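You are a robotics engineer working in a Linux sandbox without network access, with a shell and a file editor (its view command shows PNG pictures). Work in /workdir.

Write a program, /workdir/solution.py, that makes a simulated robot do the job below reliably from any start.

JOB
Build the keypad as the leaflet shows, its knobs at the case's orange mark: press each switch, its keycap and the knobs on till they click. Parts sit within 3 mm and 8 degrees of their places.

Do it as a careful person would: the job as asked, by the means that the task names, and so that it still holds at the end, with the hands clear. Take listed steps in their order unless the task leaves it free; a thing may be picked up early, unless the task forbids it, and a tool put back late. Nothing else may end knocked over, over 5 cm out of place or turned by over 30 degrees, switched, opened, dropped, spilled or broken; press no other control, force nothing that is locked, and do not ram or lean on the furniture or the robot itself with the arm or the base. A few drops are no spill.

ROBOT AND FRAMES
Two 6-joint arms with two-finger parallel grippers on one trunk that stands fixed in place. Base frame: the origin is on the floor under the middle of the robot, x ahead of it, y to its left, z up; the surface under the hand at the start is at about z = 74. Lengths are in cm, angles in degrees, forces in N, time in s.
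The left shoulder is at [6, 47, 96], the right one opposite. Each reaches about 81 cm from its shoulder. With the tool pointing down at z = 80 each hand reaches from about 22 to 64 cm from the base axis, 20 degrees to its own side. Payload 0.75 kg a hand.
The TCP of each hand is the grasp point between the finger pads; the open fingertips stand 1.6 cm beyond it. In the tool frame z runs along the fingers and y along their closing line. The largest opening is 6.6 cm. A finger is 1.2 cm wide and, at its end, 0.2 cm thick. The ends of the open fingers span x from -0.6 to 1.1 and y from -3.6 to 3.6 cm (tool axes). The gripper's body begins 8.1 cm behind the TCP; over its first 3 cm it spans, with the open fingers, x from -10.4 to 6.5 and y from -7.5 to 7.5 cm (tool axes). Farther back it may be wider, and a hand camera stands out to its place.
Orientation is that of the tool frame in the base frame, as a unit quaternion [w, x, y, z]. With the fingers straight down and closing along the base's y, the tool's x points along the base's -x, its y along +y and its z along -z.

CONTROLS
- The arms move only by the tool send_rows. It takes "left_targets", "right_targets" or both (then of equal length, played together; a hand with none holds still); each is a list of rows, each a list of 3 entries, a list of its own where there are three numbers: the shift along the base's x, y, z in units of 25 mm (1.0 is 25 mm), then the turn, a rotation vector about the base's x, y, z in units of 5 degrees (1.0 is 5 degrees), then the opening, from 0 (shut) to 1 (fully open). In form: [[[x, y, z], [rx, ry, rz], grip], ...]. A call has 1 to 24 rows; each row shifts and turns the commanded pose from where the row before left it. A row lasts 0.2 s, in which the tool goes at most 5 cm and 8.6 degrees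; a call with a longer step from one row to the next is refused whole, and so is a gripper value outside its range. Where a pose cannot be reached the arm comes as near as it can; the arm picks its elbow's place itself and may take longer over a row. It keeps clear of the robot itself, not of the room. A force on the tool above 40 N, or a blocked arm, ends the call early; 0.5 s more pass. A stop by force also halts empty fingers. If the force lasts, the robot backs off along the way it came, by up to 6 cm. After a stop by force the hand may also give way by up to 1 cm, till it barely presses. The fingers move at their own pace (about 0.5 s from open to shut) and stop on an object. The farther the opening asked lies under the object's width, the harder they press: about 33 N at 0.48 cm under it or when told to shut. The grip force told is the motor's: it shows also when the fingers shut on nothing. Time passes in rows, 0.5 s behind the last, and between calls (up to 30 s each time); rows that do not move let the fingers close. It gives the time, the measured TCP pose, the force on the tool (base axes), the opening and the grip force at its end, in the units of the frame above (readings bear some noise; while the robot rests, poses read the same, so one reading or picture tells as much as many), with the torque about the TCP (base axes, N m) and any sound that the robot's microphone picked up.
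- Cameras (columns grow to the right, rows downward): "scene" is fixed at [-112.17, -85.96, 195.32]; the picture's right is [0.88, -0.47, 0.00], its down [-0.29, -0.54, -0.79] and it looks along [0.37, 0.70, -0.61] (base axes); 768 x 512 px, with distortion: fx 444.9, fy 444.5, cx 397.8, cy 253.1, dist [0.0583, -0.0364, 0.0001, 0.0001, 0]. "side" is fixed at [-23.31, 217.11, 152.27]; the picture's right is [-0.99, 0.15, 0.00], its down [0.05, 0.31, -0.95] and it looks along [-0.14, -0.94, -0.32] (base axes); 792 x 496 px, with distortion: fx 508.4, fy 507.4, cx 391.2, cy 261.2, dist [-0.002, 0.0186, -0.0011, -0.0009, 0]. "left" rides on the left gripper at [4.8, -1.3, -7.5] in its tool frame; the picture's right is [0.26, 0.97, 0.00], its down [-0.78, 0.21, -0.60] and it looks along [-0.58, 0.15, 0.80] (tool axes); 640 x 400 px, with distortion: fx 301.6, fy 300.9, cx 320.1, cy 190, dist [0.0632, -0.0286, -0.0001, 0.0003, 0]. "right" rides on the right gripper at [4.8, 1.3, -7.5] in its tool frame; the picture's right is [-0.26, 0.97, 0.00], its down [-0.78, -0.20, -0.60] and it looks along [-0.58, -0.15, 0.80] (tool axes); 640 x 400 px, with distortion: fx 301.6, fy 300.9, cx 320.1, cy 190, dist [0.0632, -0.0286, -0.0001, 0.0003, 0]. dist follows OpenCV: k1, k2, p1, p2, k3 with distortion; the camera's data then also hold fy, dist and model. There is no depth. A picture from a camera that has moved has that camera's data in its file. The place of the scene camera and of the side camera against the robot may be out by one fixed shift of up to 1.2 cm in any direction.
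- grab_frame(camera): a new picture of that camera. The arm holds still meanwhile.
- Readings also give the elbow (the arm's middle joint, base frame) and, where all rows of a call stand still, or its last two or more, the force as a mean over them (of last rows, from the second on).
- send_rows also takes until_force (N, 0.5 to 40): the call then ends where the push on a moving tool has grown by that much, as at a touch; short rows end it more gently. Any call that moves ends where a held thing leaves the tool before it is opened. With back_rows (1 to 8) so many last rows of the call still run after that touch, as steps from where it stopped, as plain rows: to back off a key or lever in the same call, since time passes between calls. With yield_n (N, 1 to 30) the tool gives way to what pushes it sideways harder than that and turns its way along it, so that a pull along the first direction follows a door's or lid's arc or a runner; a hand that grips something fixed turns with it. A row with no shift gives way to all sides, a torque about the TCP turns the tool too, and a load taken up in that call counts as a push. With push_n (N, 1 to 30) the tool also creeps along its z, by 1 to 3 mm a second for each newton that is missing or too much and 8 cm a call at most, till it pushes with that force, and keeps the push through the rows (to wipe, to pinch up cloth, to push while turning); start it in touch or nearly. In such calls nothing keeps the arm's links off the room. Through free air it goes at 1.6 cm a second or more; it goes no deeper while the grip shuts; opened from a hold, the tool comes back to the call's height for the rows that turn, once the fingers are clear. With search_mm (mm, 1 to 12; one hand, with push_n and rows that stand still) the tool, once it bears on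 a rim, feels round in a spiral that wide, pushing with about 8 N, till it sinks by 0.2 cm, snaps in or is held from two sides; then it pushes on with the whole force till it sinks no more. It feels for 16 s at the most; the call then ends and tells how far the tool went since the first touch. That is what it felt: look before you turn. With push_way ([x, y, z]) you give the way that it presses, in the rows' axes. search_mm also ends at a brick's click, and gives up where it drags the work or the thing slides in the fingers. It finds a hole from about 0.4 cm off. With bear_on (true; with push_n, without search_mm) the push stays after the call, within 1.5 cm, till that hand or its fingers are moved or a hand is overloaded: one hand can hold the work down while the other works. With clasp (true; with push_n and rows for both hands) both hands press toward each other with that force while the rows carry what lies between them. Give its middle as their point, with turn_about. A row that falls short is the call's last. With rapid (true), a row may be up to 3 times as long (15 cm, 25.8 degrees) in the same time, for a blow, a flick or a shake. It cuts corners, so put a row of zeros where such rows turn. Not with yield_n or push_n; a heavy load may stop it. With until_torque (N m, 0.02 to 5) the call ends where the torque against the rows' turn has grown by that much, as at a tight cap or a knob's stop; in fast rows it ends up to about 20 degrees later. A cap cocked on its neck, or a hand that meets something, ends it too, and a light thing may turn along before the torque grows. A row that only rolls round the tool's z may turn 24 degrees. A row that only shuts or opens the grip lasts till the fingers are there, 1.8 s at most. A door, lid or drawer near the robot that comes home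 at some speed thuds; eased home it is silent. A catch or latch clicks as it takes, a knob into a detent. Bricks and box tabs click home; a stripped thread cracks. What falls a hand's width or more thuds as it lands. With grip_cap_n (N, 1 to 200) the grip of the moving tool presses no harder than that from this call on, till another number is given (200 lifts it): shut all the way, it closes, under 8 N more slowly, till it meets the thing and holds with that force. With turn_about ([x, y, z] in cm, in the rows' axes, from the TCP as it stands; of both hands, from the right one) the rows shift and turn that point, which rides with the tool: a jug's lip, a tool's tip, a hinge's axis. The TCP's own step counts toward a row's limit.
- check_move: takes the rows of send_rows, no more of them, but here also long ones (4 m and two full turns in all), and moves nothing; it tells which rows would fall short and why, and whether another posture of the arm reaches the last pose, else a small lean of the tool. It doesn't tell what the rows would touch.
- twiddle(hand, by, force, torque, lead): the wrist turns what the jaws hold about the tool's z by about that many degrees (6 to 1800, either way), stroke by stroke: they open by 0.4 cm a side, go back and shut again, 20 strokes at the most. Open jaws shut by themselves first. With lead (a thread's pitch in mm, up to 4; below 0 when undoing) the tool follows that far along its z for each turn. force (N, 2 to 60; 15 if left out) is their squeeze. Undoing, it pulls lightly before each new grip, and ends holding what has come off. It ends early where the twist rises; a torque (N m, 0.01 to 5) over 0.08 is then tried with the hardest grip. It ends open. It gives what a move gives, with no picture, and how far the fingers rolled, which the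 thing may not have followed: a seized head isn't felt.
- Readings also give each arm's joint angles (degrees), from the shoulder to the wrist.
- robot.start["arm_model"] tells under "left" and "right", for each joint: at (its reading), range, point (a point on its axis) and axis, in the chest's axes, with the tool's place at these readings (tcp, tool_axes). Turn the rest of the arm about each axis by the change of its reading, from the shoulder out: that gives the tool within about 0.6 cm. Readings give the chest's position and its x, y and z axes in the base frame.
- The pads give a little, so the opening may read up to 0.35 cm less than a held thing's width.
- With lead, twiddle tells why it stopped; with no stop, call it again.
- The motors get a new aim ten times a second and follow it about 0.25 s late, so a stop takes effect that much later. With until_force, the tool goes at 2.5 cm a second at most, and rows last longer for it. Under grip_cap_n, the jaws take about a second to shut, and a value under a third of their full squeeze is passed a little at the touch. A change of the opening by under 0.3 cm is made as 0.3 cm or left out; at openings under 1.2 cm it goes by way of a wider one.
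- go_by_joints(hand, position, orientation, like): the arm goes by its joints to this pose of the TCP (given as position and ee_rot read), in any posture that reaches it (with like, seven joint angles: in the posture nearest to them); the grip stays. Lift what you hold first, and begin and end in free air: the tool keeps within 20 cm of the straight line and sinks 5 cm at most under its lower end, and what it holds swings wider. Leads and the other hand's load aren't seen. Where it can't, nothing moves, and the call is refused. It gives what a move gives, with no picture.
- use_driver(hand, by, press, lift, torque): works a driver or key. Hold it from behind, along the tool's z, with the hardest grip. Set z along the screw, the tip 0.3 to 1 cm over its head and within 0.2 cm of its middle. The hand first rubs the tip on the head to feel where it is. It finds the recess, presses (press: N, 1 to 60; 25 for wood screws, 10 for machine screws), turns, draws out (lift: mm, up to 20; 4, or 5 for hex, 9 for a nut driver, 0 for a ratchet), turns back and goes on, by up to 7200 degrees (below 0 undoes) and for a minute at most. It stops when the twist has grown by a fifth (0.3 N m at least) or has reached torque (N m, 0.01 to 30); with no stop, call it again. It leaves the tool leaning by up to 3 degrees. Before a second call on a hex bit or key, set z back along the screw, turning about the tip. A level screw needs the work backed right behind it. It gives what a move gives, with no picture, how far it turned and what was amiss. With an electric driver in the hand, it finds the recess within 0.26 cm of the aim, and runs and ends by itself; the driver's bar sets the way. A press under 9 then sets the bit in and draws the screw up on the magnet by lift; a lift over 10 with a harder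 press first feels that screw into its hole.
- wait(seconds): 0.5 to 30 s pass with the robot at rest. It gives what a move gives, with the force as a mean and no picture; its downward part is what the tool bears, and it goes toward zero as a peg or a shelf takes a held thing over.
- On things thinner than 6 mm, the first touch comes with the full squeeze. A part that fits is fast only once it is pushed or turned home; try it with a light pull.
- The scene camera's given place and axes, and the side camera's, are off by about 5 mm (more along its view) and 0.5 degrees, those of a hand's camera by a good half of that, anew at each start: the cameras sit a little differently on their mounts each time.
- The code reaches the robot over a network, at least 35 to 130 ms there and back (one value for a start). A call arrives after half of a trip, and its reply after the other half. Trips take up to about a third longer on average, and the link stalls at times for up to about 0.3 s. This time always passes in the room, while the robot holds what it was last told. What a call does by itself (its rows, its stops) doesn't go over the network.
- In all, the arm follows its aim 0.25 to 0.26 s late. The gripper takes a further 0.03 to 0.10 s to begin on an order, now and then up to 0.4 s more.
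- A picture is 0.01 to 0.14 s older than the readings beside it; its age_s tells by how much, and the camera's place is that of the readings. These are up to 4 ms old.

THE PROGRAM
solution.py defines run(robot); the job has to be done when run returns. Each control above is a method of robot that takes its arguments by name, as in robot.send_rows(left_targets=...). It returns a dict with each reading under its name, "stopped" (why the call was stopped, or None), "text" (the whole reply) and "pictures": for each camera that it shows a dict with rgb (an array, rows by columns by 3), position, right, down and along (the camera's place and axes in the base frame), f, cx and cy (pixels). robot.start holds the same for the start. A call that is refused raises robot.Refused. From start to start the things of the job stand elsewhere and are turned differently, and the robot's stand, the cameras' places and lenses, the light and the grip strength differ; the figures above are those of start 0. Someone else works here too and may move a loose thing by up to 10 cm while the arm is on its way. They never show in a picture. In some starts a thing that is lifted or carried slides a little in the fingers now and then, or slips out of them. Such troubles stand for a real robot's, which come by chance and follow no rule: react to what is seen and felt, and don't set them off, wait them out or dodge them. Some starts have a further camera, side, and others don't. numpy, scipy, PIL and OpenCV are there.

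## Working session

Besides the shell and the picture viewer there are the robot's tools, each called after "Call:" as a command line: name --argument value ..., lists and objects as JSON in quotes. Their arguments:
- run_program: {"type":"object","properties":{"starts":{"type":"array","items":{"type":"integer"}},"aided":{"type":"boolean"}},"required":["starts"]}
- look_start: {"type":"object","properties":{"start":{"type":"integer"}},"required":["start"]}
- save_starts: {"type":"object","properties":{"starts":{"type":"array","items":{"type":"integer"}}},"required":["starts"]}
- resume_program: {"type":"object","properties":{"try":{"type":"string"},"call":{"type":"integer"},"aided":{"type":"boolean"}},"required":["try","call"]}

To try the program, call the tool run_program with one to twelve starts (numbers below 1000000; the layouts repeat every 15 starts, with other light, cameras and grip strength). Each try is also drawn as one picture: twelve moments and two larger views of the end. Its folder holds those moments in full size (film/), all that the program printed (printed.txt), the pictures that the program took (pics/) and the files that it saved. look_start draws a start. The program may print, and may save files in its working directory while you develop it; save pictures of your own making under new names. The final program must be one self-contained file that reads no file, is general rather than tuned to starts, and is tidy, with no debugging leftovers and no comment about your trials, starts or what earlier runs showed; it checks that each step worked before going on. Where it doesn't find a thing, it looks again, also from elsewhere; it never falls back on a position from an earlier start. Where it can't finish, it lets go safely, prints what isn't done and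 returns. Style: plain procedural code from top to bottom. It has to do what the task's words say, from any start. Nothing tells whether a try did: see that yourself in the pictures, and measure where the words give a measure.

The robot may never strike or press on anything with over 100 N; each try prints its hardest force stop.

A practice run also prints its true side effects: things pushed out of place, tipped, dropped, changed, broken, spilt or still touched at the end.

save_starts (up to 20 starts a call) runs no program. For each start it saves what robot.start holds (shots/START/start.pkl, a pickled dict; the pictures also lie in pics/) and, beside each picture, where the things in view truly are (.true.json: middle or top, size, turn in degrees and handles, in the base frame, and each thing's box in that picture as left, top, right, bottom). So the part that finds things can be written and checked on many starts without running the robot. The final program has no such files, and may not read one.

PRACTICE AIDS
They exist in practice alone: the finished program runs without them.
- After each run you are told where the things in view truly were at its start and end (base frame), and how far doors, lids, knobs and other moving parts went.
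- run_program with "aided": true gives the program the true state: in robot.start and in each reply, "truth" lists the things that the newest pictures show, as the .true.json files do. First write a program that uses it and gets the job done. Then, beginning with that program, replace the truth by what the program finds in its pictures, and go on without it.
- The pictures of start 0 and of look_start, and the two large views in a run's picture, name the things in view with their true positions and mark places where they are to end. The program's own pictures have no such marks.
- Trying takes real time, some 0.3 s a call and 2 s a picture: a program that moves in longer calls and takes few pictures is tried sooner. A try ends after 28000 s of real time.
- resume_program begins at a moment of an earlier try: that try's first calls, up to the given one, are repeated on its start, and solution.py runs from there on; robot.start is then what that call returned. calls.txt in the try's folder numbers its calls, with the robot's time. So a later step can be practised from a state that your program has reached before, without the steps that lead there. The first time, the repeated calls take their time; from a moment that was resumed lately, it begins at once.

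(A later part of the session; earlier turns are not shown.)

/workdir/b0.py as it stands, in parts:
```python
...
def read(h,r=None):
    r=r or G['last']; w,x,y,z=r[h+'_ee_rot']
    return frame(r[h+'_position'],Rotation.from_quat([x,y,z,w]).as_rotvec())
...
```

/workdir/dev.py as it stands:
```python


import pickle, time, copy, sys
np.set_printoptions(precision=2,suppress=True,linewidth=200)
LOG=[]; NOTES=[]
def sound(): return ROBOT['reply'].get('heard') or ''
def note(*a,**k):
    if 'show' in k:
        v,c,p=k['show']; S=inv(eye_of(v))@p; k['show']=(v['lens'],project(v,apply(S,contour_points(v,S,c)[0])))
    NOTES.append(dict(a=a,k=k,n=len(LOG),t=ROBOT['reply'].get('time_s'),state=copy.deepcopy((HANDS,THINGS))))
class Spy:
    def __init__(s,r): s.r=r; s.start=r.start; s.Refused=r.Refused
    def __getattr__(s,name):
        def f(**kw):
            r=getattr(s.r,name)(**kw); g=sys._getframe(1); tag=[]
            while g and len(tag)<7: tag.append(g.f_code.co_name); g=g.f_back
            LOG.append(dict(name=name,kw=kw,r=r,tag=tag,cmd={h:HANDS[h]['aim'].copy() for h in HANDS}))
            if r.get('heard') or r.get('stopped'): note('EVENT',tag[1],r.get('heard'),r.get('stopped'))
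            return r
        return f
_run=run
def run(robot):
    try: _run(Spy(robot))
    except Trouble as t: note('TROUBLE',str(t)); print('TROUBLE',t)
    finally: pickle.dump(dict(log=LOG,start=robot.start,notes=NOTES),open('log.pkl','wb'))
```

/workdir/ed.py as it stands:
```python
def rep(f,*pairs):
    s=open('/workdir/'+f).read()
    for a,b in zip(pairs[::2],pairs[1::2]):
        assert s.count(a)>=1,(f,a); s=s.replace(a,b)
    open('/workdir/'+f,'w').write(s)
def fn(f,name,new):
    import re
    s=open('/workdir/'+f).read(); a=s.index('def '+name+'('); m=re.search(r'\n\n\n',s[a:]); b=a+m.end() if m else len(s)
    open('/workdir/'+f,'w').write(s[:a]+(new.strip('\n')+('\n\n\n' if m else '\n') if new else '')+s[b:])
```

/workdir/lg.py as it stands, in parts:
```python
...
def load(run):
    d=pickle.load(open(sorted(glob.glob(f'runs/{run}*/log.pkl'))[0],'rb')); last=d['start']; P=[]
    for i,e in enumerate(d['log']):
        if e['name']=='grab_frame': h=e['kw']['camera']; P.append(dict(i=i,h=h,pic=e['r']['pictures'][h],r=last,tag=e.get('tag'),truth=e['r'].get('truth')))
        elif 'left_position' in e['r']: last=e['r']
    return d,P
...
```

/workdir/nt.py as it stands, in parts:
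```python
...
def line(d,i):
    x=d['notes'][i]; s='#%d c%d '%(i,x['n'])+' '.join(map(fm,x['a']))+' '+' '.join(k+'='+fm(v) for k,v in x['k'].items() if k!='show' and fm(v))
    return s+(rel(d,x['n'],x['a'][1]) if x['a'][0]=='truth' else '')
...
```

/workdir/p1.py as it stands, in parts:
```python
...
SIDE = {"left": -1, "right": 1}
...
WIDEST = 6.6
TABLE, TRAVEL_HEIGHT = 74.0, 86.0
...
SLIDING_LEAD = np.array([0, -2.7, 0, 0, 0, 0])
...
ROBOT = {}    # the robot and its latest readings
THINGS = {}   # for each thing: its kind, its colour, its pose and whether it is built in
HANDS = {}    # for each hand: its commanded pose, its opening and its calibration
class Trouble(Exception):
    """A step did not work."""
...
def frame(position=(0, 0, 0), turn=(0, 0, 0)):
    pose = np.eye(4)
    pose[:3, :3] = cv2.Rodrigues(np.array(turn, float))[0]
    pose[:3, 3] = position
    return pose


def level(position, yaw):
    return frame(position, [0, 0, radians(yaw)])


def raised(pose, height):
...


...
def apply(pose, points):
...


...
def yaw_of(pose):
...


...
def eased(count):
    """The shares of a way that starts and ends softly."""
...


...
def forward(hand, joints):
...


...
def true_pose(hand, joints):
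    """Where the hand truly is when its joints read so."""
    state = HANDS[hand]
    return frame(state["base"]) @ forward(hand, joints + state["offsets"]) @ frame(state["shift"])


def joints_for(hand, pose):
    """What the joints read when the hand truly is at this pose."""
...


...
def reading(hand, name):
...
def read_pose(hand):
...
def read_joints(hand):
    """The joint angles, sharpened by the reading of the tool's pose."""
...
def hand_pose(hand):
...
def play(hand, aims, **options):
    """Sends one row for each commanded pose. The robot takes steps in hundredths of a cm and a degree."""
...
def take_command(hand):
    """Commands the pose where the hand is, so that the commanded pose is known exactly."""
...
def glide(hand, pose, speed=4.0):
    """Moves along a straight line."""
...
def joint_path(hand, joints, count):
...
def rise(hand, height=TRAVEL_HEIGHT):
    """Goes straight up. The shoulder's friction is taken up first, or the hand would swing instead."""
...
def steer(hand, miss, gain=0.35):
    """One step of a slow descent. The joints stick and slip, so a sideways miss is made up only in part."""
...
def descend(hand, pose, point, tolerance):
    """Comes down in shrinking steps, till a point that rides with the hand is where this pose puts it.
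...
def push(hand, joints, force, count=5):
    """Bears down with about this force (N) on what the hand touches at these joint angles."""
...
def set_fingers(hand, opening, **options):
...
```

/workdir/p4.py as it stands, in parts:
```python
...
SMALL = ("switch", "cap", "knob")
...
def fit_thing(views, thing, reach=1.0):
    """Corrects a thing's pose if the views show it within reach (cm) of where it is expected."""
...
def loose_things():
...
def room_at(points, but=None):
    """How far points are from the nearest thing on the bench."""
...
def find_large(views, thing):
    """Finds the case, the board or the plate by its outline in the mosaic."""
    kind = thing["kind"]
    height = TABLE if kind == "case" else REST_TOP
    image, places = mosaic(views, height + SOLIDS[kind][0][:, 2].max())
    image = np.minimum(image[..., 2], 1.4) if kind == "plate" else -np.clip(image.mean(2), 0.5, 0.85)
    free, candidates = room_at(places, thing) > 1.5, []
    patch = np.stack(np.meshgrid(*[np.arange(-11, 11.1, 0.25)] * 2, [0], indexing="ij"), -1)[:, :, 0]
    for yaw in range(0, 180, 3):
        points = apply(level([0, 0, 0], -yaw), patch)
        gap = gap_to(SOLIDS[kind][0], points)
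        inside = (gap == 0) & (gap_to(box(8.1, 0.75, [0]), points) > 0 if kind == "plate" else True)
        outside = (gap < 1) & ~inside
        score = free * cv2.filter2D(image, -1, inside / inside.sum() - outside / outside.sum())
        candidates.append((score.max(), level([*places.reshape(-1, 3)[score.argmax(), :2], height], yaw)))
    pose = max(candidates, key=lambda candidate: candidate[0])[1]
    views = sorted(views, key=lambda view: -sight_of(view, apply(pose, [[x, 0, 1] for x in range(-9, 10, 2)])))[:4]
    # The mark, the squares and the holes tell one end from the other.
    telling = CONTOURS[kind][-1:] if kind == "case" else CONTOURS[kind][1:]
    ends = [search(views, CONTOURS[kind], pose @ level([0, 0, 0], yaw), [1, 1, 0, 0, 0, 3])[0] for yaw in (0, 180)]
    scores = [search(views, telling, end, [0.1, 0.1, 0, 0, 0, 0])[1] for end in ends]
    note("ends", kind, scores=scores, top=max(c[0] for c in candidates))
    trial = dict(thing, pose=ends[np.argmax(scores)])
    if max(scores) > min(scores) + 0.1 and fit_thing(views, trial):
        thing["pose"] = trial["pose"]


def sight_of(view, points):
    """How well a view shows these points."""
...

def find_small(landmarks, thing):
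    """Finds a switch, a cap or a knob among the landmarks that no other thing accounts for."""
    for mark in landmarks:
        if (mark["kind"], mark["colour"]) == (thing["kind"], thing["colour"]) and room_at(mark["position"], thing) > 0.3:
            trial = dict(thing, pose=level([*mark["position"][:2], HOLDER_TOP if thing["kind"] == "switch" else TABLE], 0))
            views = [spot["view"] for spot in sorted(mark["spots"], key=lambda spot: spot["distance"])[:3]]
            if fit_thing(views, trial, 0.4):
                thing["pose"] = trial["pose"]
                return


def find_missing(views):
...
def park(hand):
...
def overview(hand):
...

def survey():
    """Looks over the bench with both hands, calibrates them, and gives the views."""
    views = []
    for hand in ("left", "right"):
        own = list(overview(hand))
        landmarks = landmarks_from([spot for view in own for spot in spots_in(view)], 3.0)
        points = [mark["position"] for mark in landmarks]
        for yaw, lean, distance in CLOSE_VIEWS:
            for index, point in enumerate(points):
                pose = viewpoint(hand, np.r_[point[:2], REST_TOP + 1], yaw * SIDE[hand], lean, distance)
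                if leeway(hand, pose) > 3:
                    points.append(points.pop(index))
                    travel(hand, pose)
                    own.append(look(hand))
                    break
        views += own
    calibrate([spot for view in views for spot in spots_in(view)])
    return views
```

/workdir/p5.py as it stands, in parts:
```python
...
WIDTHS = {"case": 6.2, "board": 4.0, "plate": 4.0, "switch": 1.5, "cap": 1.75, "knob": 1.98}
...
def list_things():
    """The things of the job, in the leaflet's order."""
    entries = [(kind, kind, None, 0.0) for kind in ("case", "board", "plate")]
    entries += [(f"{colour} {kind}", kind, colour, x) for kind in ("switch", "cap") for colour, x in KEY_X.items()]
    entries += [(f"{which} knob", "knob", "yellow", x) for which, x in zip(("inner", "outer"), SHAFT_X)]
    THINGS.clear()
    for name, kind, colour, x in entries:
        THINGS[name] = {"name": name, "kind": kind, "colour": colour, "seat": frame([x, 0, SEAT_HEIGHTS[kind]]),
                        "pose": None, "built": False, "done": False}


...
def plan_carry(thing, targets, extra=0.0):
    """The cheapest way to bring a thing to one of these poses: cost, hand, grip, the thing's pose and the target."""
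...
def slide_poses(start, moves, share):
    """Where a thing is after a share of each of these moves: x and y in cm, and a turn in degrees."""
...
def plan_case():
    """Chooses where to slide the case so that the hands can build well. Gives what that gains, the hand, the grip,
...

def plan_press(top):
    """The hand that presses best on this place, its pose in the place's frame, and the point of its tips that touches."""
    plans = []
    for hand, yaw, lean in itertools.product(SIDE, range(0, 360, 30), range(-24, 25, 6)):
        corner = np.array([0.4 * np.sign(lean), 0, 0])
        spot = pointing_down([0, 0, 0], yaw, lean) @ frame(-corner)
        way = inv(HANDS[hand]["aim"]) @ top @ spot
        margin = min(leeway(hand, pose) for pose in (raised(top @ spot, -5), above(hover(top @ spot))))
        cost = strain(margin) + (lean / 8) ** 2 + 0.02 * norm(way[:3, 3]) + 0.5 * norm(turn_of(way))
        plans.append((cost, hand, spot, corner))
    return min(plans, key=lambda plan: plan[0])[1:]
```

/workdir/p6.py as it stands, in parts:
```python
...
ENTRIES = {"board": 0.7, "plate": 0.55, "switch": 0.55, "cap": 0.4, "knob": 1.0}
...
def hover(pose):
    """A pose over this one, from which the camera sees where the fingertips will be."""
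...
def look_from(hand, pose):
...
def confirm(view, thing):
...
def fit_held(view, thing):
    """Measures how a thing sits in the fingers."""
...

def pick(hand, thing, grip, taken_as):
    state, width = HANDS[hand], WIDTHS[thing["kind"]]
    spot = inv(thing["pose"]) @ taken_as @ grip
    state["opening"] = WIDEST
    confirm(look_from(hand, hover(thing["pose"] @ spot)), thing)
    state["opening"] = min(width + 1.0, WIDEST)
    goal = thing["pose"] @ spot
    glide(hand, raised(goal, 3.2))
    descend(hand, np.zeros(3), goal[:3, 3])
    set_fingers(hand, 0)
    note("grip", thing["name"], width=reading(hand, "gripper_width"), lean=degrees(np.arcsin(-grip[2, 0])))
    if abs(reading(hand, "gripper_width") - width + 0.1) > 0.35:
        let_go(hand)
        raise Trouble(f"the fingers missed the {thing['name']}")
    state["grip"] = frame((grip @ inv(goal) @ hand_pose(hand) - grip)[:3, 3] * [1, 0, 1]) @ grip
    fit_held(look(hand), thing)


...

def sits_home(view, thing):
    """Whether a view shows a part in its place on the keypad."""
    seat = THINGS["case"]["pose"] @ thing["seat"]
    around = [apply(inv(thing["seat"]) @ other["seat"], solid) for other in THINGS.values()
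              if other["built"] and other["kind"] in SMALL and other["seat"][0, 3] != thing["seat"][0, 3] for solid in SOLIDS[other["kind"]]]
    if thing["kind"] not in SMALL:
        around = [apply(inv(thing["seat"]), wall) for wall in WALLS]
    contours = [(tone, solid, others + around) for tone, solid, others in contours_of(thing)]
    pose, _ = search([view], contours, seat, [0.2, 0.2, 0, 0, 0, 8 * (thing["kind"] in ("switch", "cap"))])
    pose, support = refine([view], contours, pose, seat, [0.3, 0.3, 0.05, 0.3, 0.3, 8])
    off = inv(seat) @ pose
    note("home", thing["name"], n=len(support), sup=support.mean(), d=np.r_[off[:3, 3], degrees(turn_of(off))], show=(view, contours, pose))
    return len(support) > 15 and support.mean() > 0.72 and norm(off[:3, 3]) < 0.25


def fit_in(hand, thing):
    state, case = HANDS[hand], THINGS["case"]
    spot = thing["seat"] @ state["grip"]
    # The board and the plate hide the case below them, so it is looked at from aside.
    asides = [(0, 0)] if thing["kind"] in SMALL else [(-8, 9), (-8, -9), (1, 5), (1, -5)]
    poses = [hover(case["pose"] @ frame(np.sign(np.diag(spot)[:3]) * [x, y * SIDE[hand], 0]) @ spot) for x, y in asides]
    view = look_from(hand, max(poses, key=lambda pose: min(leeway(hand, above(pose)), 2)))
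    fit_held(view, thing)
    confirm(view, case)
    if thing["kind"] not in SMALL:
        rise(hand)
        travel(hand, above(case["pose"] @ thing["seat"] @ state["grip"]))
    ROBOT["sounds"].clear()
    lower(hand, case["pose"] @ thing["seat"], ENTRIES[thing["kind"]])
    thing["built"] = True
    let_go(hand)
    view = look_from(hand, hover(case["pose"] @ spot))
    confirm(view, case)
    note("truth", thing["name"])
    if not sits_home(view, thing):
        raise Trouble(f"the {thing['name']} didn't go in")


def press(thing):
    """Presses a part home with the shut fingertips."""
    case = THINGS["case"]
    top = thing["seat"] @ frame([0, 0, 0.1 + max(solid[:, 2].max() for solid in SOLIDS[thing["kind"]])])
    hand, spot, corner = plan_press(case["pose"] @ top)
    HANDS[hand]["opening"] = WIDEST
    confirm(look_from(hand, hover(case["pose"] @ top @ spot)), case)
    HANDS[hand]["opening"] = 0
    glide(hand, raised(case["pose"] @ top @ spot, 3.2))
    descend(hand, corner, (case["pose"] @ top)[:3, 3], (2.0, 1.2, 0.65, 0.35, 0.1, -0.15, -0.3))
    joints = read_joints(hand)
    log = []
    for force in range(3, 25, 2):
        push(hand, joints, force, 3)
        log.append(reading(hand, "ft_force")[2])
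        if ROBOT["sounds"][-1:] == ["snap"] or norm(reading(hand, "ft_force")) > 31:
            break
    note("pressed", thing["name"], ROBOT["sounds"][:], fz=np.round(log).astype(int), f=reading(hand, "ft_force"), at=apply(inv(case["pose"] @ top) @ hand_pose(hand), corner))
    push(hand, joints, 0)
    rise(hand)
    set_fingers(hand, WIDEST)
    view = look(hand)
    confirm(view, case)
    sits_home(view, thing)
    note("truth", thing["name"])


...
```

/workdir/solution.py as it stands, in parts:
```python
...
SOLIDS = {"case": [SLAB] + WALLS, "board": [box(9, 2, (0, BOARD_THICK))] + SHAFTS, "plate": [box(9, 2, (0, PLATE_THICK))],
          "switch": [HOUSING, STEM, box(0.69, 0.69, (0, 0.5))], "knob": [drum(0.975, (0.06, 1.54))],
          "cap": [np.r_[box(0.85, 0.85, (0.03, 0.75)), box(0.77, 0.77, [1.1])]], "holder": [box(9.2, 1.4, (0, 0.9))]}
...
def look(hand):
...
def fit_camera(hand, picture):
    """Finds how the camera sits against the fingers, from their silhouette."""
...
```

```bash
cd /workdir && python - <<'E'
from ed import *
rep('p5.py','"pose": None, "built": False, "done": False}','"pose": None, "origin": None, "built": False, "done": False}')
rep('p5.py','def plan_press(top):','''def plan_aside(thing, seat, swept):
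    """The cheapest way to bring a cap or a knob to a free place, clear of these points, and from there to its seat."""
    stands = [apply(other["origin"], [[x * SOLIDS[other["kind"]][0][:, 0].max(), 0, 0] for x in np.linspace(-1, 1, 9)])
              for other in THINGS.values() if other["origin"] is not None and other["origin"][2, 3] > TABLE + 0.5]
    places = np.array([[x, y, TABLE] for x in range(27, 52, 3) for y in range(-24, 25, 3)])
    places = [place for place in places[room_at(places, thing) > 4]
              if all(norm((points - place)[:, :2], axis=1).min() > 5.5 for points in stands + [swept])]
    if not places:
        raise Trouble(f"there is no free place for the {thing['name']}")
    onward = [plan_carry(dict(thing, pose=frame(place)), seat[None])[0] for place in places]
    targets = np.array([level(place, yaw) for place in places for yaw in range(0, 360, 30)])
    return plan_carry(thing, targets, np.repeat(onward, 12) + 0.02 * norm((targets - thing["pose"])[:, :2, 3], axis=1))


def plan_press(top):''')
rep('p4.py','def survey():','''def look_round():
    """Finds all loose things anew."""
    views = [view for hand in SIDE for view in overview(hand)]
    for thing in loose_things():
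        if thing["kind"] != "case" or not fit_thing(best_views(views, thing["pose"]), thing):
            thing["pose"] = None
    find_missing(views)
    note("found", [name for name, thing in THINGS.items() if thing["pose"] is None])


def survey():''',
'''    views = sorted(views, key=lambda view: -sight_of(view, apply(pose, [[x, 0, 1] for x in range(-9, 10, 2)])))[:4]
''','''    views = best_views(views, pose)
''','def find_small(','''def best_views(views, pose):
    """The views that show a long thing at this pose best."""
    return sorted(views, key=lambda view: -sight_of(view, apply(pose, [[x, 0, 1] for x in range(-9, 10, 2)])))[:4]


def find_small(''')
s=open('p6.py').read()
a=s.index('def pick(')
open('p6.py','w').write(s[:a]+'''def holds(hand, thing):
    return abs(reading(hand, "gripper_width") - WIDTHS[thing["kind"]] + 0.1) < 0.35


def pick(hand, thing, grip, taken_as):
    state = HANDS[hand]
    turned = inv(thing["pose"]) @ taken_as
    state["opening"] = WIDEST
    confirm(look_from(hand, hover(taken_as @ grip)), thing)
    state["opening"] = min(WIDTHS[thing["kind"]] + 1.0, WIDEST)
    thing["origin"] = thing["pose"] @ turned
    descend(hand, thing["origin"] @ grip, np.zeros(3), 0.18 if thing["kind"] in SMALL else 0.25)
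    set_fingers(hand, 0)
    note("grip", thing["name"], width=reading(hand, "gripper_width"), lean=degrees(np.arcsin(-grip[2, 0])))
    if not holds(hand, thing):
        let_go(hand)
        raise Trouble(f"the fingers missed the {thing['name']}")
    state.update(held=thing, grip=frame((inv(thing["origin"]) @ hand_pose(hand) - grip)[:3, 3] * [1, 0, 1]) @ grip)
    fit_held(look(hand), thing)


def let_go(hand):
    HANDS[hand].update(held=None, load=[])
    set_fingers(hand, reading(hand, "gripper_width") + 1.0)
    rise(hand)
    set_fingers(hand, WIDEST)


def slide_case(hand, grip, move):
    case = THINGS["case"]
    pick(hand, case, grip, case["pose"])
    poses = [slide_poses(case["pose"], move[None], share)[0] @ HANDS[hand]["grip"]
             for share in np.r_[0, eased(int(6 + max(1.5 * norm(move[:2]), abs(move[2]) / 3)))]]
    joints = joints_for(hand, np.array(poses)) + radians(SLIDING_LEAD)
    play(hand, joint_path(hand, joints[0], 3) + [forward(hand, angles) for angles in joints])
    push(hand, read_joints(hand), -3)
    reached = hand_pose(hand) @ inv(HANDS[hand]["grip"])
    case["pose"] = level([*reached[:2, 3], TABLE], yaw_of(reached))
    let_go(hand)
    confirm(look(hand), case)


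def lower(hand, target, entry, tolerance):
    """Lowers what the hand holds to a target pose, till it rests. It is lined up by this height above it."""
    grip = HANDS[hand]["grip"]
    point, goal = inv(grip)[:3, 3], target[:3, 3]
    ROBOT["sounds"].clear()
    descend(hand, raised(target @ grip, entry + 0.1), point, tolerance)
    heights = [hand_pose(hand)[2, 3]]
    while not ROBOT["sounds"] and (len(heights) < 3 or heights[-3] - heights[-1] > 0.1):
        miss = goal - apply(hand_pose(hand), point)
        if miss[2] > 0.1:
            break
        steer(hand, np.r_[np.clip(miss[:2], -0.15, 0.15), -0.3])
        heights.append(hand_pose(hand)[2, 3])
    note("sunk", len(heights), at=apply(inv(target) @ hand_pose(hand), point), f=reading(hand, "ft_force"))


def put_down(hand, thing, target):
    fit_held(look_from(hand, hover(target @ HANDS[hand]["grip"])), thing)
    lower(hand, target, 0.4, 0.12 if thing["kind"] == "switch" else 0.5)
    thing["pose"] = target
    let_go(hand)
    confirm(look(hand), thing)


def move_aside(thing, plan):
    _, hand, grip, taken_as, target = plan
    pick(hand, thing, grip, taken_as)
    rise(hand)
    put_down(hand, thing, target)


'''+s[s.index('def sits_home('):s.index('def run(')]+'''def place_case():
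    """The case is too heavy to lift, so it is slid to where both hands reach it well."""
    case = THINGS["case"]
    gain, hand, grip, move, swept, in_way = plan_case()
    note("slide", gain, hand, move, [part["name"] for part in in_way])
    if gain < 8:
        case["done"] = True
    elif in_way:
        seat = slide_poses(case["pose"], move[None], 1)[0] @ in_way[0]["seat"]
        move_aside(in_way[0], plan_aside(in_way[0], seat, swept))
    else:
        slide_case(hand, grip, move)


def recover(hand):
    """Brings a hand back into free air, and puts back what it still holds."""
    thing = HANDS[hand]["held"]
    if thing and (thing["built"] or thing["kind"] == "case"):
        let_go(hand)
    rise(hand)
    take_command(hand)
    if HANDS[hand]["held"] and holds(hand, thing):
        put_down(hand, thing, thing["origin"])
    elif HANDS[hand]["held"]:
        thing["pose"] = None
        let_go(hand)


def advance(thing):
    """Takes the next step toward building a part in."""
    case = THINGS["case"]
    if case["pose"] is None or thing["pose"] is None:
        return look_round()
    if thing["built"]:
        return press(thing)
    if not case["done"]:
        return place_case()
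    seat = case["pose"] @ thing["seat"]
    cost, hand, grip, taken_as, _ = plan_carry(thing, seat[None])
    note("plan", thing["name"], cost, hand)
    if cost > 6 and thing["kind"] in ("cap", "knob"):
        detour = plan_aside(thing, seat, seat[None, :3, 3])
        if detour[0] < cost - 3:
            return move_aside(thing, detour)
    if np.isinf(cost):
        case["done"] = False
        raise Trouble(f"the {thing['name']} is out of reach")
    pick(hand, thing, grip, taken_as)
    rise(hand)
    fit_in(hand, thing)


def build_in(thing):
    """Works on a part till it is built in, or till too many steps have failed."""
    upset = False
    note("begin", thing["name"])
    for _ in range(12):
        try:
            if upset:
                recover(ROBOT["hand"])
            upset = False
            advance(thing)
        except (Trouble, ROBOT["robot"].Refused) as trouble:
            note("TROUBLE", str(trouble))
            upset = True
        if thing["done"]:
            return True
    return False


def run(robot):
    ROBOT.update(robot=robot, reply=robot.start, sounds=[], hand="right")
    for hand in SIDE:
        HANDS[hand] = {"aim": read_pose(hand), "opening": WIDEST, "held": None, "grip": None, "load": [],
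                       "offsets": np.zeros(6), "shift": np.zeros(3), "base": np.zeros(3)}
        fit_camera(hand, robot.start["pictures"][hand])
    for hand in SIDE:
        take_command(hand)
    list_things()
    find_missing(survey())
    note("found", [name for name, thing in THINGS.items() if thing["pose"] is None])
    for thing in list(THINGS.values())[1:]:
        if not build_in(thing):
            break
    for hand in SIDE:
        park(hand)
    print("Not done:", [name for name, thing in THINGS.items() if not thing["done"]])
''')
rep('p6.py','''    ROBOT["sounds"].clear()
    lower(hand, case["pose"] @ thing["seat"], ENTRIES[thing["kind"]])
''','''    lower(hand, case["pose"] @ thing["seat"], ENTRIES[thing["kind"]], 0.1)
''','''        raise Trouble(f"the {thing['name']} didn't go in")
''','''        thing.update(built=False, pose=raised(case["pose"] @ thing["seat"], 0.3))
        raise Trouble(f"the {thing['name']} didn't go in")
    thing["done"] = thing["kind"] not in SMALL or ROBOT["sounds"][-1:] == ["snap"]
''','''    glide(hand, raised(case["pose"] @ top @ spot, 3.2))
    descend(hand, corner, (case["pose"] @ top)[:3, 3], (2.0, 1.2, 0.65, 0.35, 0.1, -0.15, -0.3))
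''','''    ROBOT["sounds"].clear()
    descend(hand, raised(case["pose"] @ top @ spot, 0.25), corner, 0.15)
    for _ in range(2):
        steer(hand, np.array([0, 0, -0.3]))
''','''    sits_home(view, thing)
    note("truth", thing["name"])
''','''    thing["done"] = sits_home(view, thing) and ROBOT["sounds"][-1:] == ["snap"]
    note("truth", thing["name"])
''')
rep('p1.py','''    state = HANDS[hand]
    for first in range(0, len(aims), 24):''','''    state, ROBOT["hand"] = HANDS[hand], hand
    for first in range(0, len(aims), 24):''')
rep('dev.py',"    except Trouble as t: note('TROUBLE',str(t)); print('TROUBLE',t)\n    finally:","    except Trouble as t: note('TROUBLE',str(t))\n    finally: print([x['a'][1] for x in NOTES if x['a'][0]=='TROUBLE']);",
"LOG.append(dict(name=name,kw=kw,r=r,","LOG.append(dict(name=name,kw=kw,r=r if name=='grab_frame' else {k:v for k,v in r.items() if k!='pictures'},")
E
sh mk; python -m pyflakes solution.py 2>&1 | head; ls -la runs/028_start4 runs/028_start4/pics | head -20; du -sh runs/028_start4/*
```

```text
python3.13: No module named pyflakes
runs/028_start4:
total 68532
drwxr-xr-x  4 agent agent     4096 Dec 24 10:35 .
drwxr-xr-x 40 agent agent     4096 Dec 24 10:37 ..
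-rw-r--r--  1 agent agent    12131 Jan  1  1970 calls.txt
drwxr-xr-x  2 agent agent     4096 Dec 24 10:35 film
-rw-r--r--  1 agent agent  1197011 Jan  1  1970 film.png
-rw-r--r--  1 agent agent 68886372 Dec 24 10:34 log.pkl
drwxr-xr-x  2 agent agent     4096 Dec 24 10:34 pics
-rw-r--r--  1 agent agent       36 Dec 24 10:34 printed.txt
-rw-r--r--  1 agent agent    55574 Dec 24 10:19 solution.py

runs/028_start4/pics:
total 25308
drwxr-xr-x 2 agent agent   4096 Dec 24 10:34 .
drwxr-xr-x 4 agent agent   4096 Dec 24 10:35 ..
-rw-r--r-- 1 agent agent    274 Jan  1  1970 000_left.json
-rw-r--r-- 1 agent agent 374128 Jan  1  1970 000_left.png
-rw-r--r-- 1 agent agent    278 Jan  1  1970 000_right.json
-rw-r--r-- 1 agent agent 268666 Jan  1  1970 000_right.png
12K	runs/028_start4/calls.txt
3.2M	runs/028_start4/film
1.2M	runs/028_start4/film.png
66M	runs/028_start4/log.pkl
25M	runs/028_start4/pics
4.0K	runs/028_start4/printed.txt
56K	runs/028_start4/solution.py
```

Call:
run_program --starts '[30,31,32,33,34,37]' --aided true

```text
start 30: the program ran to its end; ended at 2440 s after 1442 calls; force stops 0; side effects: none; picture: runs/030_start30/film.png
truly, at the start (base frame, cm): keypad case middle [50.3, 6.7, 75.1], turned -123.0 degrees; keypad board middle [42.5, 31.4, 76.7], turned -112.0 degrees; switch plate middle [50.0, 28.4, 76.0], turned -112.0 degrees; red key switch middle [60.4, -20.0, 75.6], turned -95.0 degrees; yellow key switch middle [61.3, -9.3, 75.6], turned -95.0 degrees; green key switch middle [60.1, -23.6, 75.6], turned -95.0 degrees; blue key switch middle [61.0, -12.9, 75.6], turned -95.0 degrees; purple key switch middle [60.7, -16.4, 75.6], turned -95.0 degrees; red keycap middle [47.4, -10.3, 74.5], turned 129.0 degrees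; yellow keycap middle [51.5, -11.9, 74.5], turned 167.0 degrees; green keycap middle [53.9, -6.9, 74.5], turned -24.0 degrees; blue keycap middle [54.3, -23.0, 74.5], turned 54.0 degrees; purple keycap middle [45.8, -17.0, 74.5], turned -3.0 degrees; brass knob middle [34.6, -15.3, 74.8], turned -86.0 degrees; brass knob middle [36.2, -21.8, 74.8], turned -85.0 degrees; switch holder middle [60.7, -16.4, 74.4], turned -95.0 degrees
truly, at the end (base frame, cm): keypad case middle [33.3, -2.3, 75.1], turned -41.0 degrees; keypad board middle [33.3, -2.3, 76.4], turned -41.0 degrees; switch plate middle [33.3, -2.3, 75.9], turned -41.0 degrees; red key switch middle [27.8, 2.5, 76.4], turned 49.0 degrees; yellow key switch middle [29.4, 1.1, 76.4], turned 49.0 degrees; green key switch middle [31.1, -0.4, 76.4], turned 50.0 degrees; blue key switch middle [32.7, -1.8, 76.4], turned 48.0 degrees; purple key switch middle [34.4, -3.3, 76.4], turned 49.0 degrees; red keycap middle [27.8, 2.5, 77.5], turned 49.0 degrees; yellow keycap middle [29.4, 1.1, 77.5], turned -131.0 degrees; green keycap middle [31.3, -1.3, 77.4], turned 38.0 degrees; blue keycap middle [54.3, -23.0, 74.5], turned 54.0 degrees; purple keycap middle [45.8, -17.0, 74.5], turned -3.0 degrees; brass knob middle [34.6, -15.3, 74.8], turned -86.0 degrees; brass knob middle [36.2, -21.8, 74.8], turned -85.0 degrees; plate rest middle [46.2, 29.8, 74.9], turned -112.0 degrees
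Not done: ['green cap', 'blue cap', 'purple cap', 'inner knob', 'outer knob']
["the green cap didn't go in", "the green cap isn't where it was"]

start 31: the program ran to its end; ended at 1690 s after 970 calls; force stops 0; side effects: none; picture: runs/030_start31/film.png
truly, at the start (base frame, cm): keypad case middle [55.5, 2.9, 75.1], turned -140.0 degrees; keypad board middle [56.4, 24.7, 76.7], turned -84.0 degrees; switch plate middle [64.3, 25.5, 76.0], turned -84.0 degrees; red key switch middle [57.1, -30.3, 75.6], turned -102.0 degrees; yellow key switch middle [59.4, -19.7, 75.6], turned -102.0 degrees; green key switch middle [56.4, -33.8, 75.6], turned -102.0 degrees; blue key switch middle [58.6, -23.2, 75.6], turned -102.0 degrees; purple key switch middle [57.9, -26.7, 75.6], turned -102.0 degrees; red keycap middle [57.8, -12.5, 74.5], turned 160.0 degrees; yellow keycap middle [45.5, -19.6, 74.5], turned -68.0 degrees; green keycap middle [52.5, -10.1, 74.5], turned -111.0 degrees; blue keycap middle [36.3, -33.1, 74.5], turned 96.0 degrees; purple keycap middle [42.7, -25.4, 74.5], turned -96.0 degrees; brass knob middle [30.7, -15.4, 74.8], turned -44.0 degrees; brass knob middle [47.1, -26.3, 74.8], turned 28.0 degrees; switch holder middle [57.9, -26.7, 74.4], turned -102.0 degrees
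truly, at the end (base frame, cm): keypad case middle [35.4, -6.3, 75.1], turned -46.0 degrees; keypad board middle [35.4, -6.3, 76.4], turned -46.0 degrees; switch plate middle [35.4, -6.3, 75.9], turned -46.0 degrees; red key switch middle [30.2, -1.0, 76.4], turned 44.0 degrees; yellow key switch middle [31.8, -2.6, 76.4], turned 44.0 degrees; green key switch middle [33.3, -4.1, 76.4], turned 45.0 degrees; blue key switch middle [34.8, -5.7, 76.4], turned 44.0 degrees; purple key switch middle [36.3, -7.3, 76.4], turned 43.0 degrees; red keycap middle [30.2, -1.0, 77.5], turned -136.0 degrees; yellow keycap middle [31.8, -2.6, 77.5], turned -136.0 degrees; green keycap middle [33.3, -4.1, 77.5], turned -46.0 degrees; blue keycap middle [34.8, -5.7, 77.5], turned 44.0 degrees; purple keycap middle [36.3, -7.3, 77.5], turned -136.0 degrees; brass knob middle [38.4, -9.5, 77.2], turned -120.0 degrees; brass knob middle [40.5, -11.6, 77.2], turned -48.0 degrees; gold thumb nut middle [46.0, 65.0, 74.6], turned -90.0 degrees
Not done: []
[]

start 32: the program ran to its end; ended at 1556 s after 872 calls; force stops 0; side effects: none; picture: runs/030_start32/film.png
truly, at the start (base frame, cm): keypad case middle [45.5, 9.4, 75.1], turned 164.0 degrees; keypad board middle [39.2, 29.9, 76.7], turned -117.0 degrees; switch plate middle [46.3, 26.3, 76.0], turned -117.0 degrees; red key switch middle [62.4, -20.8, 75.6], turned -83.0 degrees; yellow key switch middle [61.2, -10.1, 75.6], turned -83.0 degrees; green key switch middle [62.8, -24.4, 75.6], turned -83.0 degrees; blue key switch middle [61.6, -13.7, 75.6], turned -83.0 degrees; purple key switch middle [62.0, -17.3, 75.6], turned -83.0 degrees; red keycap middle [46.4, -10.8, 74.5], turned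 117.0 degrees; yellow keycap middle [40.6, -14.3, 74.5], turned 93.0 degrees; green keycap middle [55.0, -1.7, 74.5], turned 137.0 degrees; blue keycap middle [53.4, -34.9, 74.5], turned 6.0 degrees; purple keycap middle [52.7, -18.2, 74.5], turned -65.0 degrees; brass knob middle [47.4, -5.9, 74.8], turned -122.0 degrees; brass knob middle [29.5, -14.1, 74.8], turned 138.0 degrees; plate rest middle [42.8, 28.1, 74.9], turned -117.0 degrees
truly, at the end (base frame, cm): keypad case middle [32.6, 0.1, 75.1], turned 140.0 degrees; keypad board middle [32.6, 0.2, 76.4], turned 140.0 degrees; switch plate middle [32.6, 0.2, 75.9], turned 140.0 degrees; red key switch middle [38.3, -4.6, 76.4], turned 50.0 degrees; yellow key switch middle [36.6, -3.2, 76.4], turned 50.0 degrees; green key switch middle [34.9, -1.8, 76.4], turned 50.0 degrees; blue key switch middle [33.2, -0.3, 76.4], turned 50.0 degrees; purple key switch middle [31.5, 1.1, 76.4], turned 50.0 degrees; red keycap middle [38.3, -4.6, 77.5], turned 140.0 degrees; yellow keycap middle [36.6, -3.2, 77.5], turned -40.0 degrees; green keycap middle [34.9, -1.8, 77.5], turned -130.0 degrees; blue keycap middle [33.2, -0.3, 77.5], turned 51.0 degrees; purple keycap middle [31.5, 1.1, 77.5], turned -40.0 degrees; brass knob middle [26.9, 4.9, 77.2], turned -41.0 degrees; brass knob middle [29.2, 3.0, 77.2], turned 129.0 degrees; plate rest middle [42.8, 28.1, 74.9], turned -117.0 degrees
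Not done: []
[]

start 33: the program ran to its end; ended at 1783 s after 1072 calls; force stops 0; side effects: none; picture: runs/030_start33/film.png
truly, at the start (base frame, cm): keypad case middle [50.0, 12.3, 75.1], turned -28.0 degrees; keypad board middle [36.4, 30.2, 76.7], turned -56.0 degrees; switch plate middle [43.0, 34.8, 76.0], turned -56.0 degrees; red key switch middle [60.2, -20.8, 75.6], turned -93.0 degrees; yellow key switch middle [60.7, -10.0, 75.6], turned -93.0 degrees; green key switch middle [60.0, -24.4, 75.6], turned -93.0 degrees; blue key switch middle [60.5, -13.6, 75.6], turned -93.0 degrees; purple key switch middle [60.4, -17.2, 75.6], turned -93.0 degrees; red keycap middle [47.4, -9.7, 74.5], turned 98.0 degrees; yellow keycap middle [44.8, -21.3, 74.5], turned 103.0 degrees; green keycap middle [58.2, 0.3, 74.5], turned 110.0 degrees; blue keycap middle [47.1, -16.8, 74.5], turned -82.0 degrees; purple keycap middle [39.8, -19.3, 74.5], turned -73.0 degrees; brass knob middle [47.2, -4.1, 74.8], turned -9.0 degrees; brass knob middle [38.9, -4.3, 74.8], turned -19.0 degrees; plate rest middle [39.7, 32.5, 74.9], turned -56.0 degrees
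truly, at the end (base frame, cm): keypad case middle [32.0, -1.5, 75.1], turned 68.0 degrees; keypad board middle [32.0, -1.5, 76.4], turned 68.0 degrees; switch plate middle [32.0, -1.5, 75.9], turned 68.0 degrees; green key switch middle [30.9, -4.2, 76.4], turned 158.0 degrees; blue key switch middle [31.7, -2.2, 76.4], turned -23.0 degrees; purple key switch middle [32.5, -0.2, 76.4], turned -22.0 degrees; green keycap middle [33.4, -8.2, 74.9], turned 161.0 degrees; blue keycap middle [47.1, -16.8, 74.5], turned -82.0 degrees; purple keycap middle [39.8, -19.3, 74.5], turned -73.0 degrees; brass knob middle [47.2, -4.1, 74.8], turned -9.0 degrees; brass knob middle [38.9, -4.3, 74.8], turned -19.0 degrees; plate rest middle [39.7, 32.5, 74.9], turned -56.0 degrees; gold thumb nut middle [46.0, 70.0, 74.6], turned -90.0 degrees; lithium cell middle [53.8, 67.3, 77.6], turned -90.0 degrees; lithium cell middle [59.2, 67.3, 77.6], turned -90.0 degrees; lithium cell middle [53.8, 72.5, 77.6], turned -90.0 degrees
Not done: ['green cap', 'blue cap', 'purple cap', 'inner knob', 'outer knob']
["the green cap didn't go in", "the green cap isn't where it was", "the green cap isn't where it was", "the green cap isn't where it was"]

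start 34: the program ran to its end; ended at 1944 s after 1154 calls; force stops 0; side effects: none; picture: runs/030_start34/film.png
truly, at the start (base frame, cm): keypad case middle [53.2, 1.1, 75.1], turned -19.0 degrees; keypad board middle [48.3, 23.0, 76.7], turned -123.0 degrees; switch plate middle [55.0, 18.7, 76.0], turned -123.0 degrees; red key switch middle [59.7, -30.2, 75.6], turned -117.0 degrees; green key switch middle [58.1, -33.4, 75.6], turned -117.0 degrees; blue key switch middle [62.9, -23.8, 75.6], turned -117.0 degrees; purple key switch middle [61.3, -27.0, 75.6], turned -117.0 degrees; red keycap middle [48.5, -16.0, 74.5], turned -86.0 degrees; green keycap middle [48.0, -9.1, 74.5], turned 176.0 degrees; blue keycap middle [41.8, -38.0, 74.5], turned -159.0 degrees; purple keycap middle [43.2, -31.1, 74.5], turned -116.0 degrees; brass knob middle [48.4, -22.3, 74.8], turned -108.0 degrees; brass knob middle [41.7, -26.6, 74.8], turned -143.0 degrees; switch holder middle [61.3, -27.0, 74.4], turned -117.0 degrees; plate rest middle [51.6, 20.8, 74.9], turned -123.0 degrees; leaflet middle [78.5, 3.5, 87.3], turned -91.0 degrees
truly, at the end (base frame, cm): keypad case middle [34.8, 1.1, 75.1], turned -31.0 degrees; keypad board middle [34.9, 1.1, 76.4], turned -31.0 degrees; switch plate middle [34.8, 1.1, 75.9], turned -31.0 degrees; green key switch middle [32.3, 2.7, 76.4], turned -31.0 degrees; blue key switch middle [34.2, 1.5, 76.4], turned -31.0 degrees; purple key switch middle [36.1, 0.4, 76.4], turned 149.0 degrees; yellow keycap middle [30.4, 3.8, 77.5], turned 59.0 degrees; green keycap middle [32.3, 2.7, 77.5], turned -120.0 degrees; gold thumb nut middle [46.0, 60.0, 74.6], turned -90.0 degrees; lithium cell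 middle [53.8, 57.3, 77.6], turned -90.0 degrees; lithium cell middle [53.8, 62.5, 77.6], turned -90.0 degrees; lithium cell middle [59.2, 57.3, 77.6], turned -90.0 degrees; lithium cell middle [53.8, 67.7, 77.6], turned -90.0 degrees; cell block middle [56.5, 62.5, 74.8], turned -90.0 degrees; plate rest middle [51.6, 20.8, 74.9], turned -123.0 degrees; lithium cell middle [59.2, 62.5, 77.6], turned -90.0 degrees
Not done: []
["the blue cap isn't where it was"]

start 37: the program ran to its end; ended at 1553 s after 912 calls; force stops 2, the hardest at 54 N; side effects: none; picture: runs/030_start37/film.png
truly, at the start (base frame, cm): keypad case middle [51.0, 18.0, 75.1], turned 89.0 degrees; keypad board middle [46.5, 42.3, 76.7], turned -97.0 degrees; switch plate middle [54.4, 41.4, 76.0], turned -97.0 degrees; yellow key switch middle [59.2, 8.6, 75.6], turned -96.0 degrees; green key switch middle [57.7, -5.7, 75.6], turned -96.0 degrees; blue key switch middle [58.8, 5.0, 75.6], turned -96.0 degrees; red keycap middle [45.1, -2.9, 74.5], turned -95.0 degrees; yellow keycap middle [36.6, -9.8, 74.5], turned -40.0 degrees; green keycap middle [40.6, 4.8, 74.5], turned 72.0 degrees; blue keycap middle [53.4, -15.4, 74.5], turned 144.0 degrees; purple keycap middle [40.9, -6.4, 74.5], turned -128.0 degrees; brass knob middle [31.3, -3.7, 74.8], turned -163.0 degrees; brass knob middle [43.6, -10.5, 74.8], turned 12.0 degrees; switch holder middle [58.5, 1.4, 74.4], turned -96.0 degrees; leaflet middle [73.0, 3.6, 87.3], turned -88.0 degrees
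truly, at the end (base frame, cm): keypad case middle [35.8, 4.7, 75.1], turned 179.0 degrees; keypad board middle [35.8, 4.7, 76.4], turned 179.0 degrees; switch plate middle [35.8, 4.7, 75.9], turned 179.0 degrees; blue key switch middle [36.6, 4.6, 76.4], turned -91.0 degrees; purple key switch middle [58.4, 1.6, 75.8], turned -82.0 degrees; red keycap middle [45.1, -2.9, 74.5], turned -95.0 degrees; yellow keycap middle [36.6, -9.8, 74.5], turned -40.0 degrees; green keycap middle [29.9, 21.1, 74.5], turned -120.0 degrees; blue keycap middle [53.4, -15.4, 74.5], turned 144.0 degrees; purple keycap middle [40.9, -6.4, 74.5], turned -128.0 degrees; brass knob middle [31.3, -3.7, 74.8], turned -163.0 degrees; brass knob middle [43.6, -10.5, 74.8], turned 12.0 degrees; plate rest middle [50.4, 41.9, 74.9], turned -97.0 degrees; lithium cell middle [53.8, 77.3, 77.6], turned -90.0 degrees; gold thumb nut middle [46.0, 80.0, 74.6], turned -90.0 degrees
Not done: ['purple switch', 'red cap', 'yellow cap', 'green cap', 'blue cap', 'purple cap', 'inner knob', 'outer knob']
['the left hand was stopped', 'the left hand was stopped', 'the left hand was stopped', "the case isn't where it was", 'the left hand was stopped', "the left hand can't reach that far", "the purple switch isn't where it was", "the purple switch isn't where it was", "the purple switch isn't where it was", "the purple switch isn't where it was", "the left hand can't reach that far", "the purple switch isn't where it was"]
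```

```bash
cd /workdir; cat > pt.py <<'E'
# python pt.py RUN "part name" [max lines] : notes from begin of part
import sys,nt,lg
d,P=lg.load(sys.argv[1]); N=d['notes']; b=[i for i,x in enumerate(N) if x['a'][0]=='begin']+[len(N)]
i=[k for k in b[:-1] if N[k]['a'][1]==sys.argv[2]][0]; j=b[b.index(i)+1]; n=0
for k in range(i,j):
    if 'overview' in d['log'][N[k]['n']-1]['tag'] and N[k]['a'][0] in('fit','ends'): continue
    print(nt.line(d,k)); n+=1
    if n>=int((sys.argv[3:]+[40])[0]): break
E
python pt.py 030_start30 "green cap" 18; echo; python pt.py 030_start33 "green cap" 32; echo; python pt.py 030_start37 "purple switch" 50
```

```text
#265 c956 begin green cap 
#266 c956 plan green cap 1.85 right 
#267 c961 fit green cap True n=70 sup=1.00 moved=[-0.03 0.01 0.00] yaw=0.26
#268 c967 descend right 0 miss=[0.11 0.14 0.17]
#269 c968 grip green cap width=1.71 lean=-18.00
#270 c970 held green cap n=45 sup=1.00 d=[-0.08 -0.02 0.05 0.26 0.75 -0.13]
#271 c976 held green cap n=45 sup=0.82 d=[0.01 0.00 0.01 0.07 0.08 -0.18]
#272 c976 fit case True n=383 sup=0.98 moved=[-0.03 -0.01 0.03] yaw=0.07
#273 c982 descend right 0 miss=[0.06 0.07 -0.02]
#274 c985 sunk 4 at=[-0.07 0.03 0.08] f=[-2.90 -5.90 8.70]
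#275 c991 fit case True n=573 sup=0.89 moved=[-0.03 -0.03 -0.03] yaw=-0.01
#276 c991 truth green cap case [33.30 -2.30] -41 [-2.17 -0.56 76.20 78.60] yaw 79 tilt 41 
#277 c991 home green cap n=70 sup=0.37 d=[0.08 -0.07 0.00 0.00 0.00 0.04]
#278 c991 TROUBLE the green cap didn't go in 
#279 c993 plan green cap 24.04 right 
#280 c998 fit green cap False n=77 sup=0.36 moved=[-0.15 -0.87 -0.00] yaw=-31.55
#281 c998 TROUBLE the green cap isn't where it was 
#287 c1045 found [green cap] 

#190 c644 begin green cap 
#191 c644 plan green cap 9.63 left 
#192 c650 fit green cap True n=76 sup=1.00 moved=[-0.00 0.01 0.00] yaw=-1.34
#193 c657 descend left 0 miss=[-0.06 0.10 -0.05]
#194 c658 grip green cap width=1.71 lean=42.00
#195 c660 held green cap n=39 sup=0.90 d=[0.06 0.02 0.04 0.10 0.41 0.12]
#196 c666 held green cap n=40 sup=1.00 d=[0.07 0.01 0.02 0.10 0.02 -0.02]
#197 c666 fit case True n=194 sup=1.00 moved=[0.02 -0.02 -0.02] yaw=0.19
#198 c674 descend left 0 miss=[-0.10 0.19 -0.05]
#199 c681 descend left 1 miss=[-0.05 0.07 -0.05]
#200 c684 sunk 4 at=[-0.23 -0.21 0.36] f=[-1.40 3.40 9.30]
#201 c692 fit case True n=207 sup=0.89 moved=[-0.02 0.03 -0.02] yaw=0.03
#202 c692 truth green cap case [32.00 -1.50] 68 [-5.69 -3.81 73.90 75.90] yaw 93 tilt 106 
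#203 c692 home green cap n=38 sup=0.55 d=[0.09 0.25 -0.00 -0.01 0.00 0.59]
#204 c692 TROUBLE the green cap didn't go in 
#205 c694 plan green cap 24.13 right 
#206 c700 fit green cap False n=77 sup=0.43 moved=[-0.54 0.16 -0.00] yaw=0.09
#207 c700 TROUBLE the green cap isn't where it was 
#214 c747 found [] 
#215 c747 plan green cap 24.12 right 
#216 c752 fit green cap False n=77 sup=0.48 moved=[-0.02 0.04 0.00] yaw=1.10
#217 c752 TROUBLE the green cap isn't where it was 
#224 c799 found [] 
#225 c799 plan green cap 24.11 right 
#226 c804 fit green cap False n=77 sup=0.49 moved=[-0.02 0.07 0.00] yaw=-0.54
#227 c804 TROUBLE the green cap isn't where it was 
#233 c851 found [green cap] 
#239 c895 found [green cap] 
#245 c939 found [green cap] 
#251 c983 found [green cap] 
#257 c1027 found [green cap] 
#264 c1071 found [] 

#175 c588 begin purple switch 
#176 c588 plan purple switch 10.06 left 
#177 c593 fit purple switch True n=82 sup=0.94 moved=[-0.18 0.03 -0.00] yaw=1.77
#178 c600 descend left 0 miss=[-0.09 0.01 0.14]
#179 c601 grip purple switch width=1.44 lean=42.00
#180 c603 held purple switch n=39 sup=0.41 d=[-0.40 -0.01 0.02 0.37 0.01 0.10]
#181 c605 TROUBLE the left hand can't reach that far 
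#182 c612 held purple switch n=39 sup=0.38 d=[0.06 -0.03 0.03 0.53 0.10 0.11]
#183 c618 descend left 0 miss=[-0.04 -0.02 -0.07]
#184 c623 sunk 6 at=[-0.25 0.12 0.07] f=[4.00 -7.30 7.20]
#185 c628 fit purple switch False n=0 sup=0 moved=[0.00 0.00 0.00] yaw=0.00
#186 c628 TROUBLE the purple switch isn't where it was 
#196 c674 found [] 
#197 c674 plan purple switch 13.28 left 
#198 c679 fit purple switch False n=80 sup=0.55 moved=[0.15 -0.01 -0.00] yaw=17.00
#199 c679 TROUBLE the purple switch isn't where it was 
#209 c725 found [] 
#210 c725 plan purple switch 13.56 left 
#211 c730 fit purple switch False n=80 sup=0.51 moved=[0.19 0.08 -0.00] yaw=16.44
#212 c730 TROUBLE the purple switch isn't where it was 
#222 c776 found [] 
#223 c776 plan purple switch 13.18 left 
#224 c781 fit purple switch False n=82 sup=0.46 moved=[0.30 -0.05 -0.00] yaw=2.69
#225 c781 TROUBLE the purple switch isn't where it was 
#235 c827 found [] 
#236 c827 plan purple switch 14.13 left 
#237 c832 fit purple switch True n=79 sup=0.86 moved=[0.03 -0.16 0.00] yaw=-3.47
#238 c838 descend left 0 miss=[0.16 -0.03 -0.00]
#239 c839 grip purple switch width=1.40 lean=42.00
#240 c841 held purple switch n=42 sup=0.50 d=[-0.22 -0.01 0.01 -0.04 -0.09 -0.03]
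#241 c843 TROUBLE the left hand can't reach that far 
#242 c850 held purple switch n=42 sup=0.62 d=[0.01 -0.00 -0.00 -0.13 -0.04 -0.02]
#243 c856 descend left 0 miss=[0.08 0.02 0.21]
#244 c860 sunk 5 at=[-0.21 -0.06 -0.01] f=[-25.00 15.60 10.80]
#245 c865 fit purple switch False n=0 sup=0 moved=[-0.00 -0.00 0.00] yaw=0.00
#246 c865 TROUBLE the purple switch isn't where it was 
#256 c911 found [] 
```

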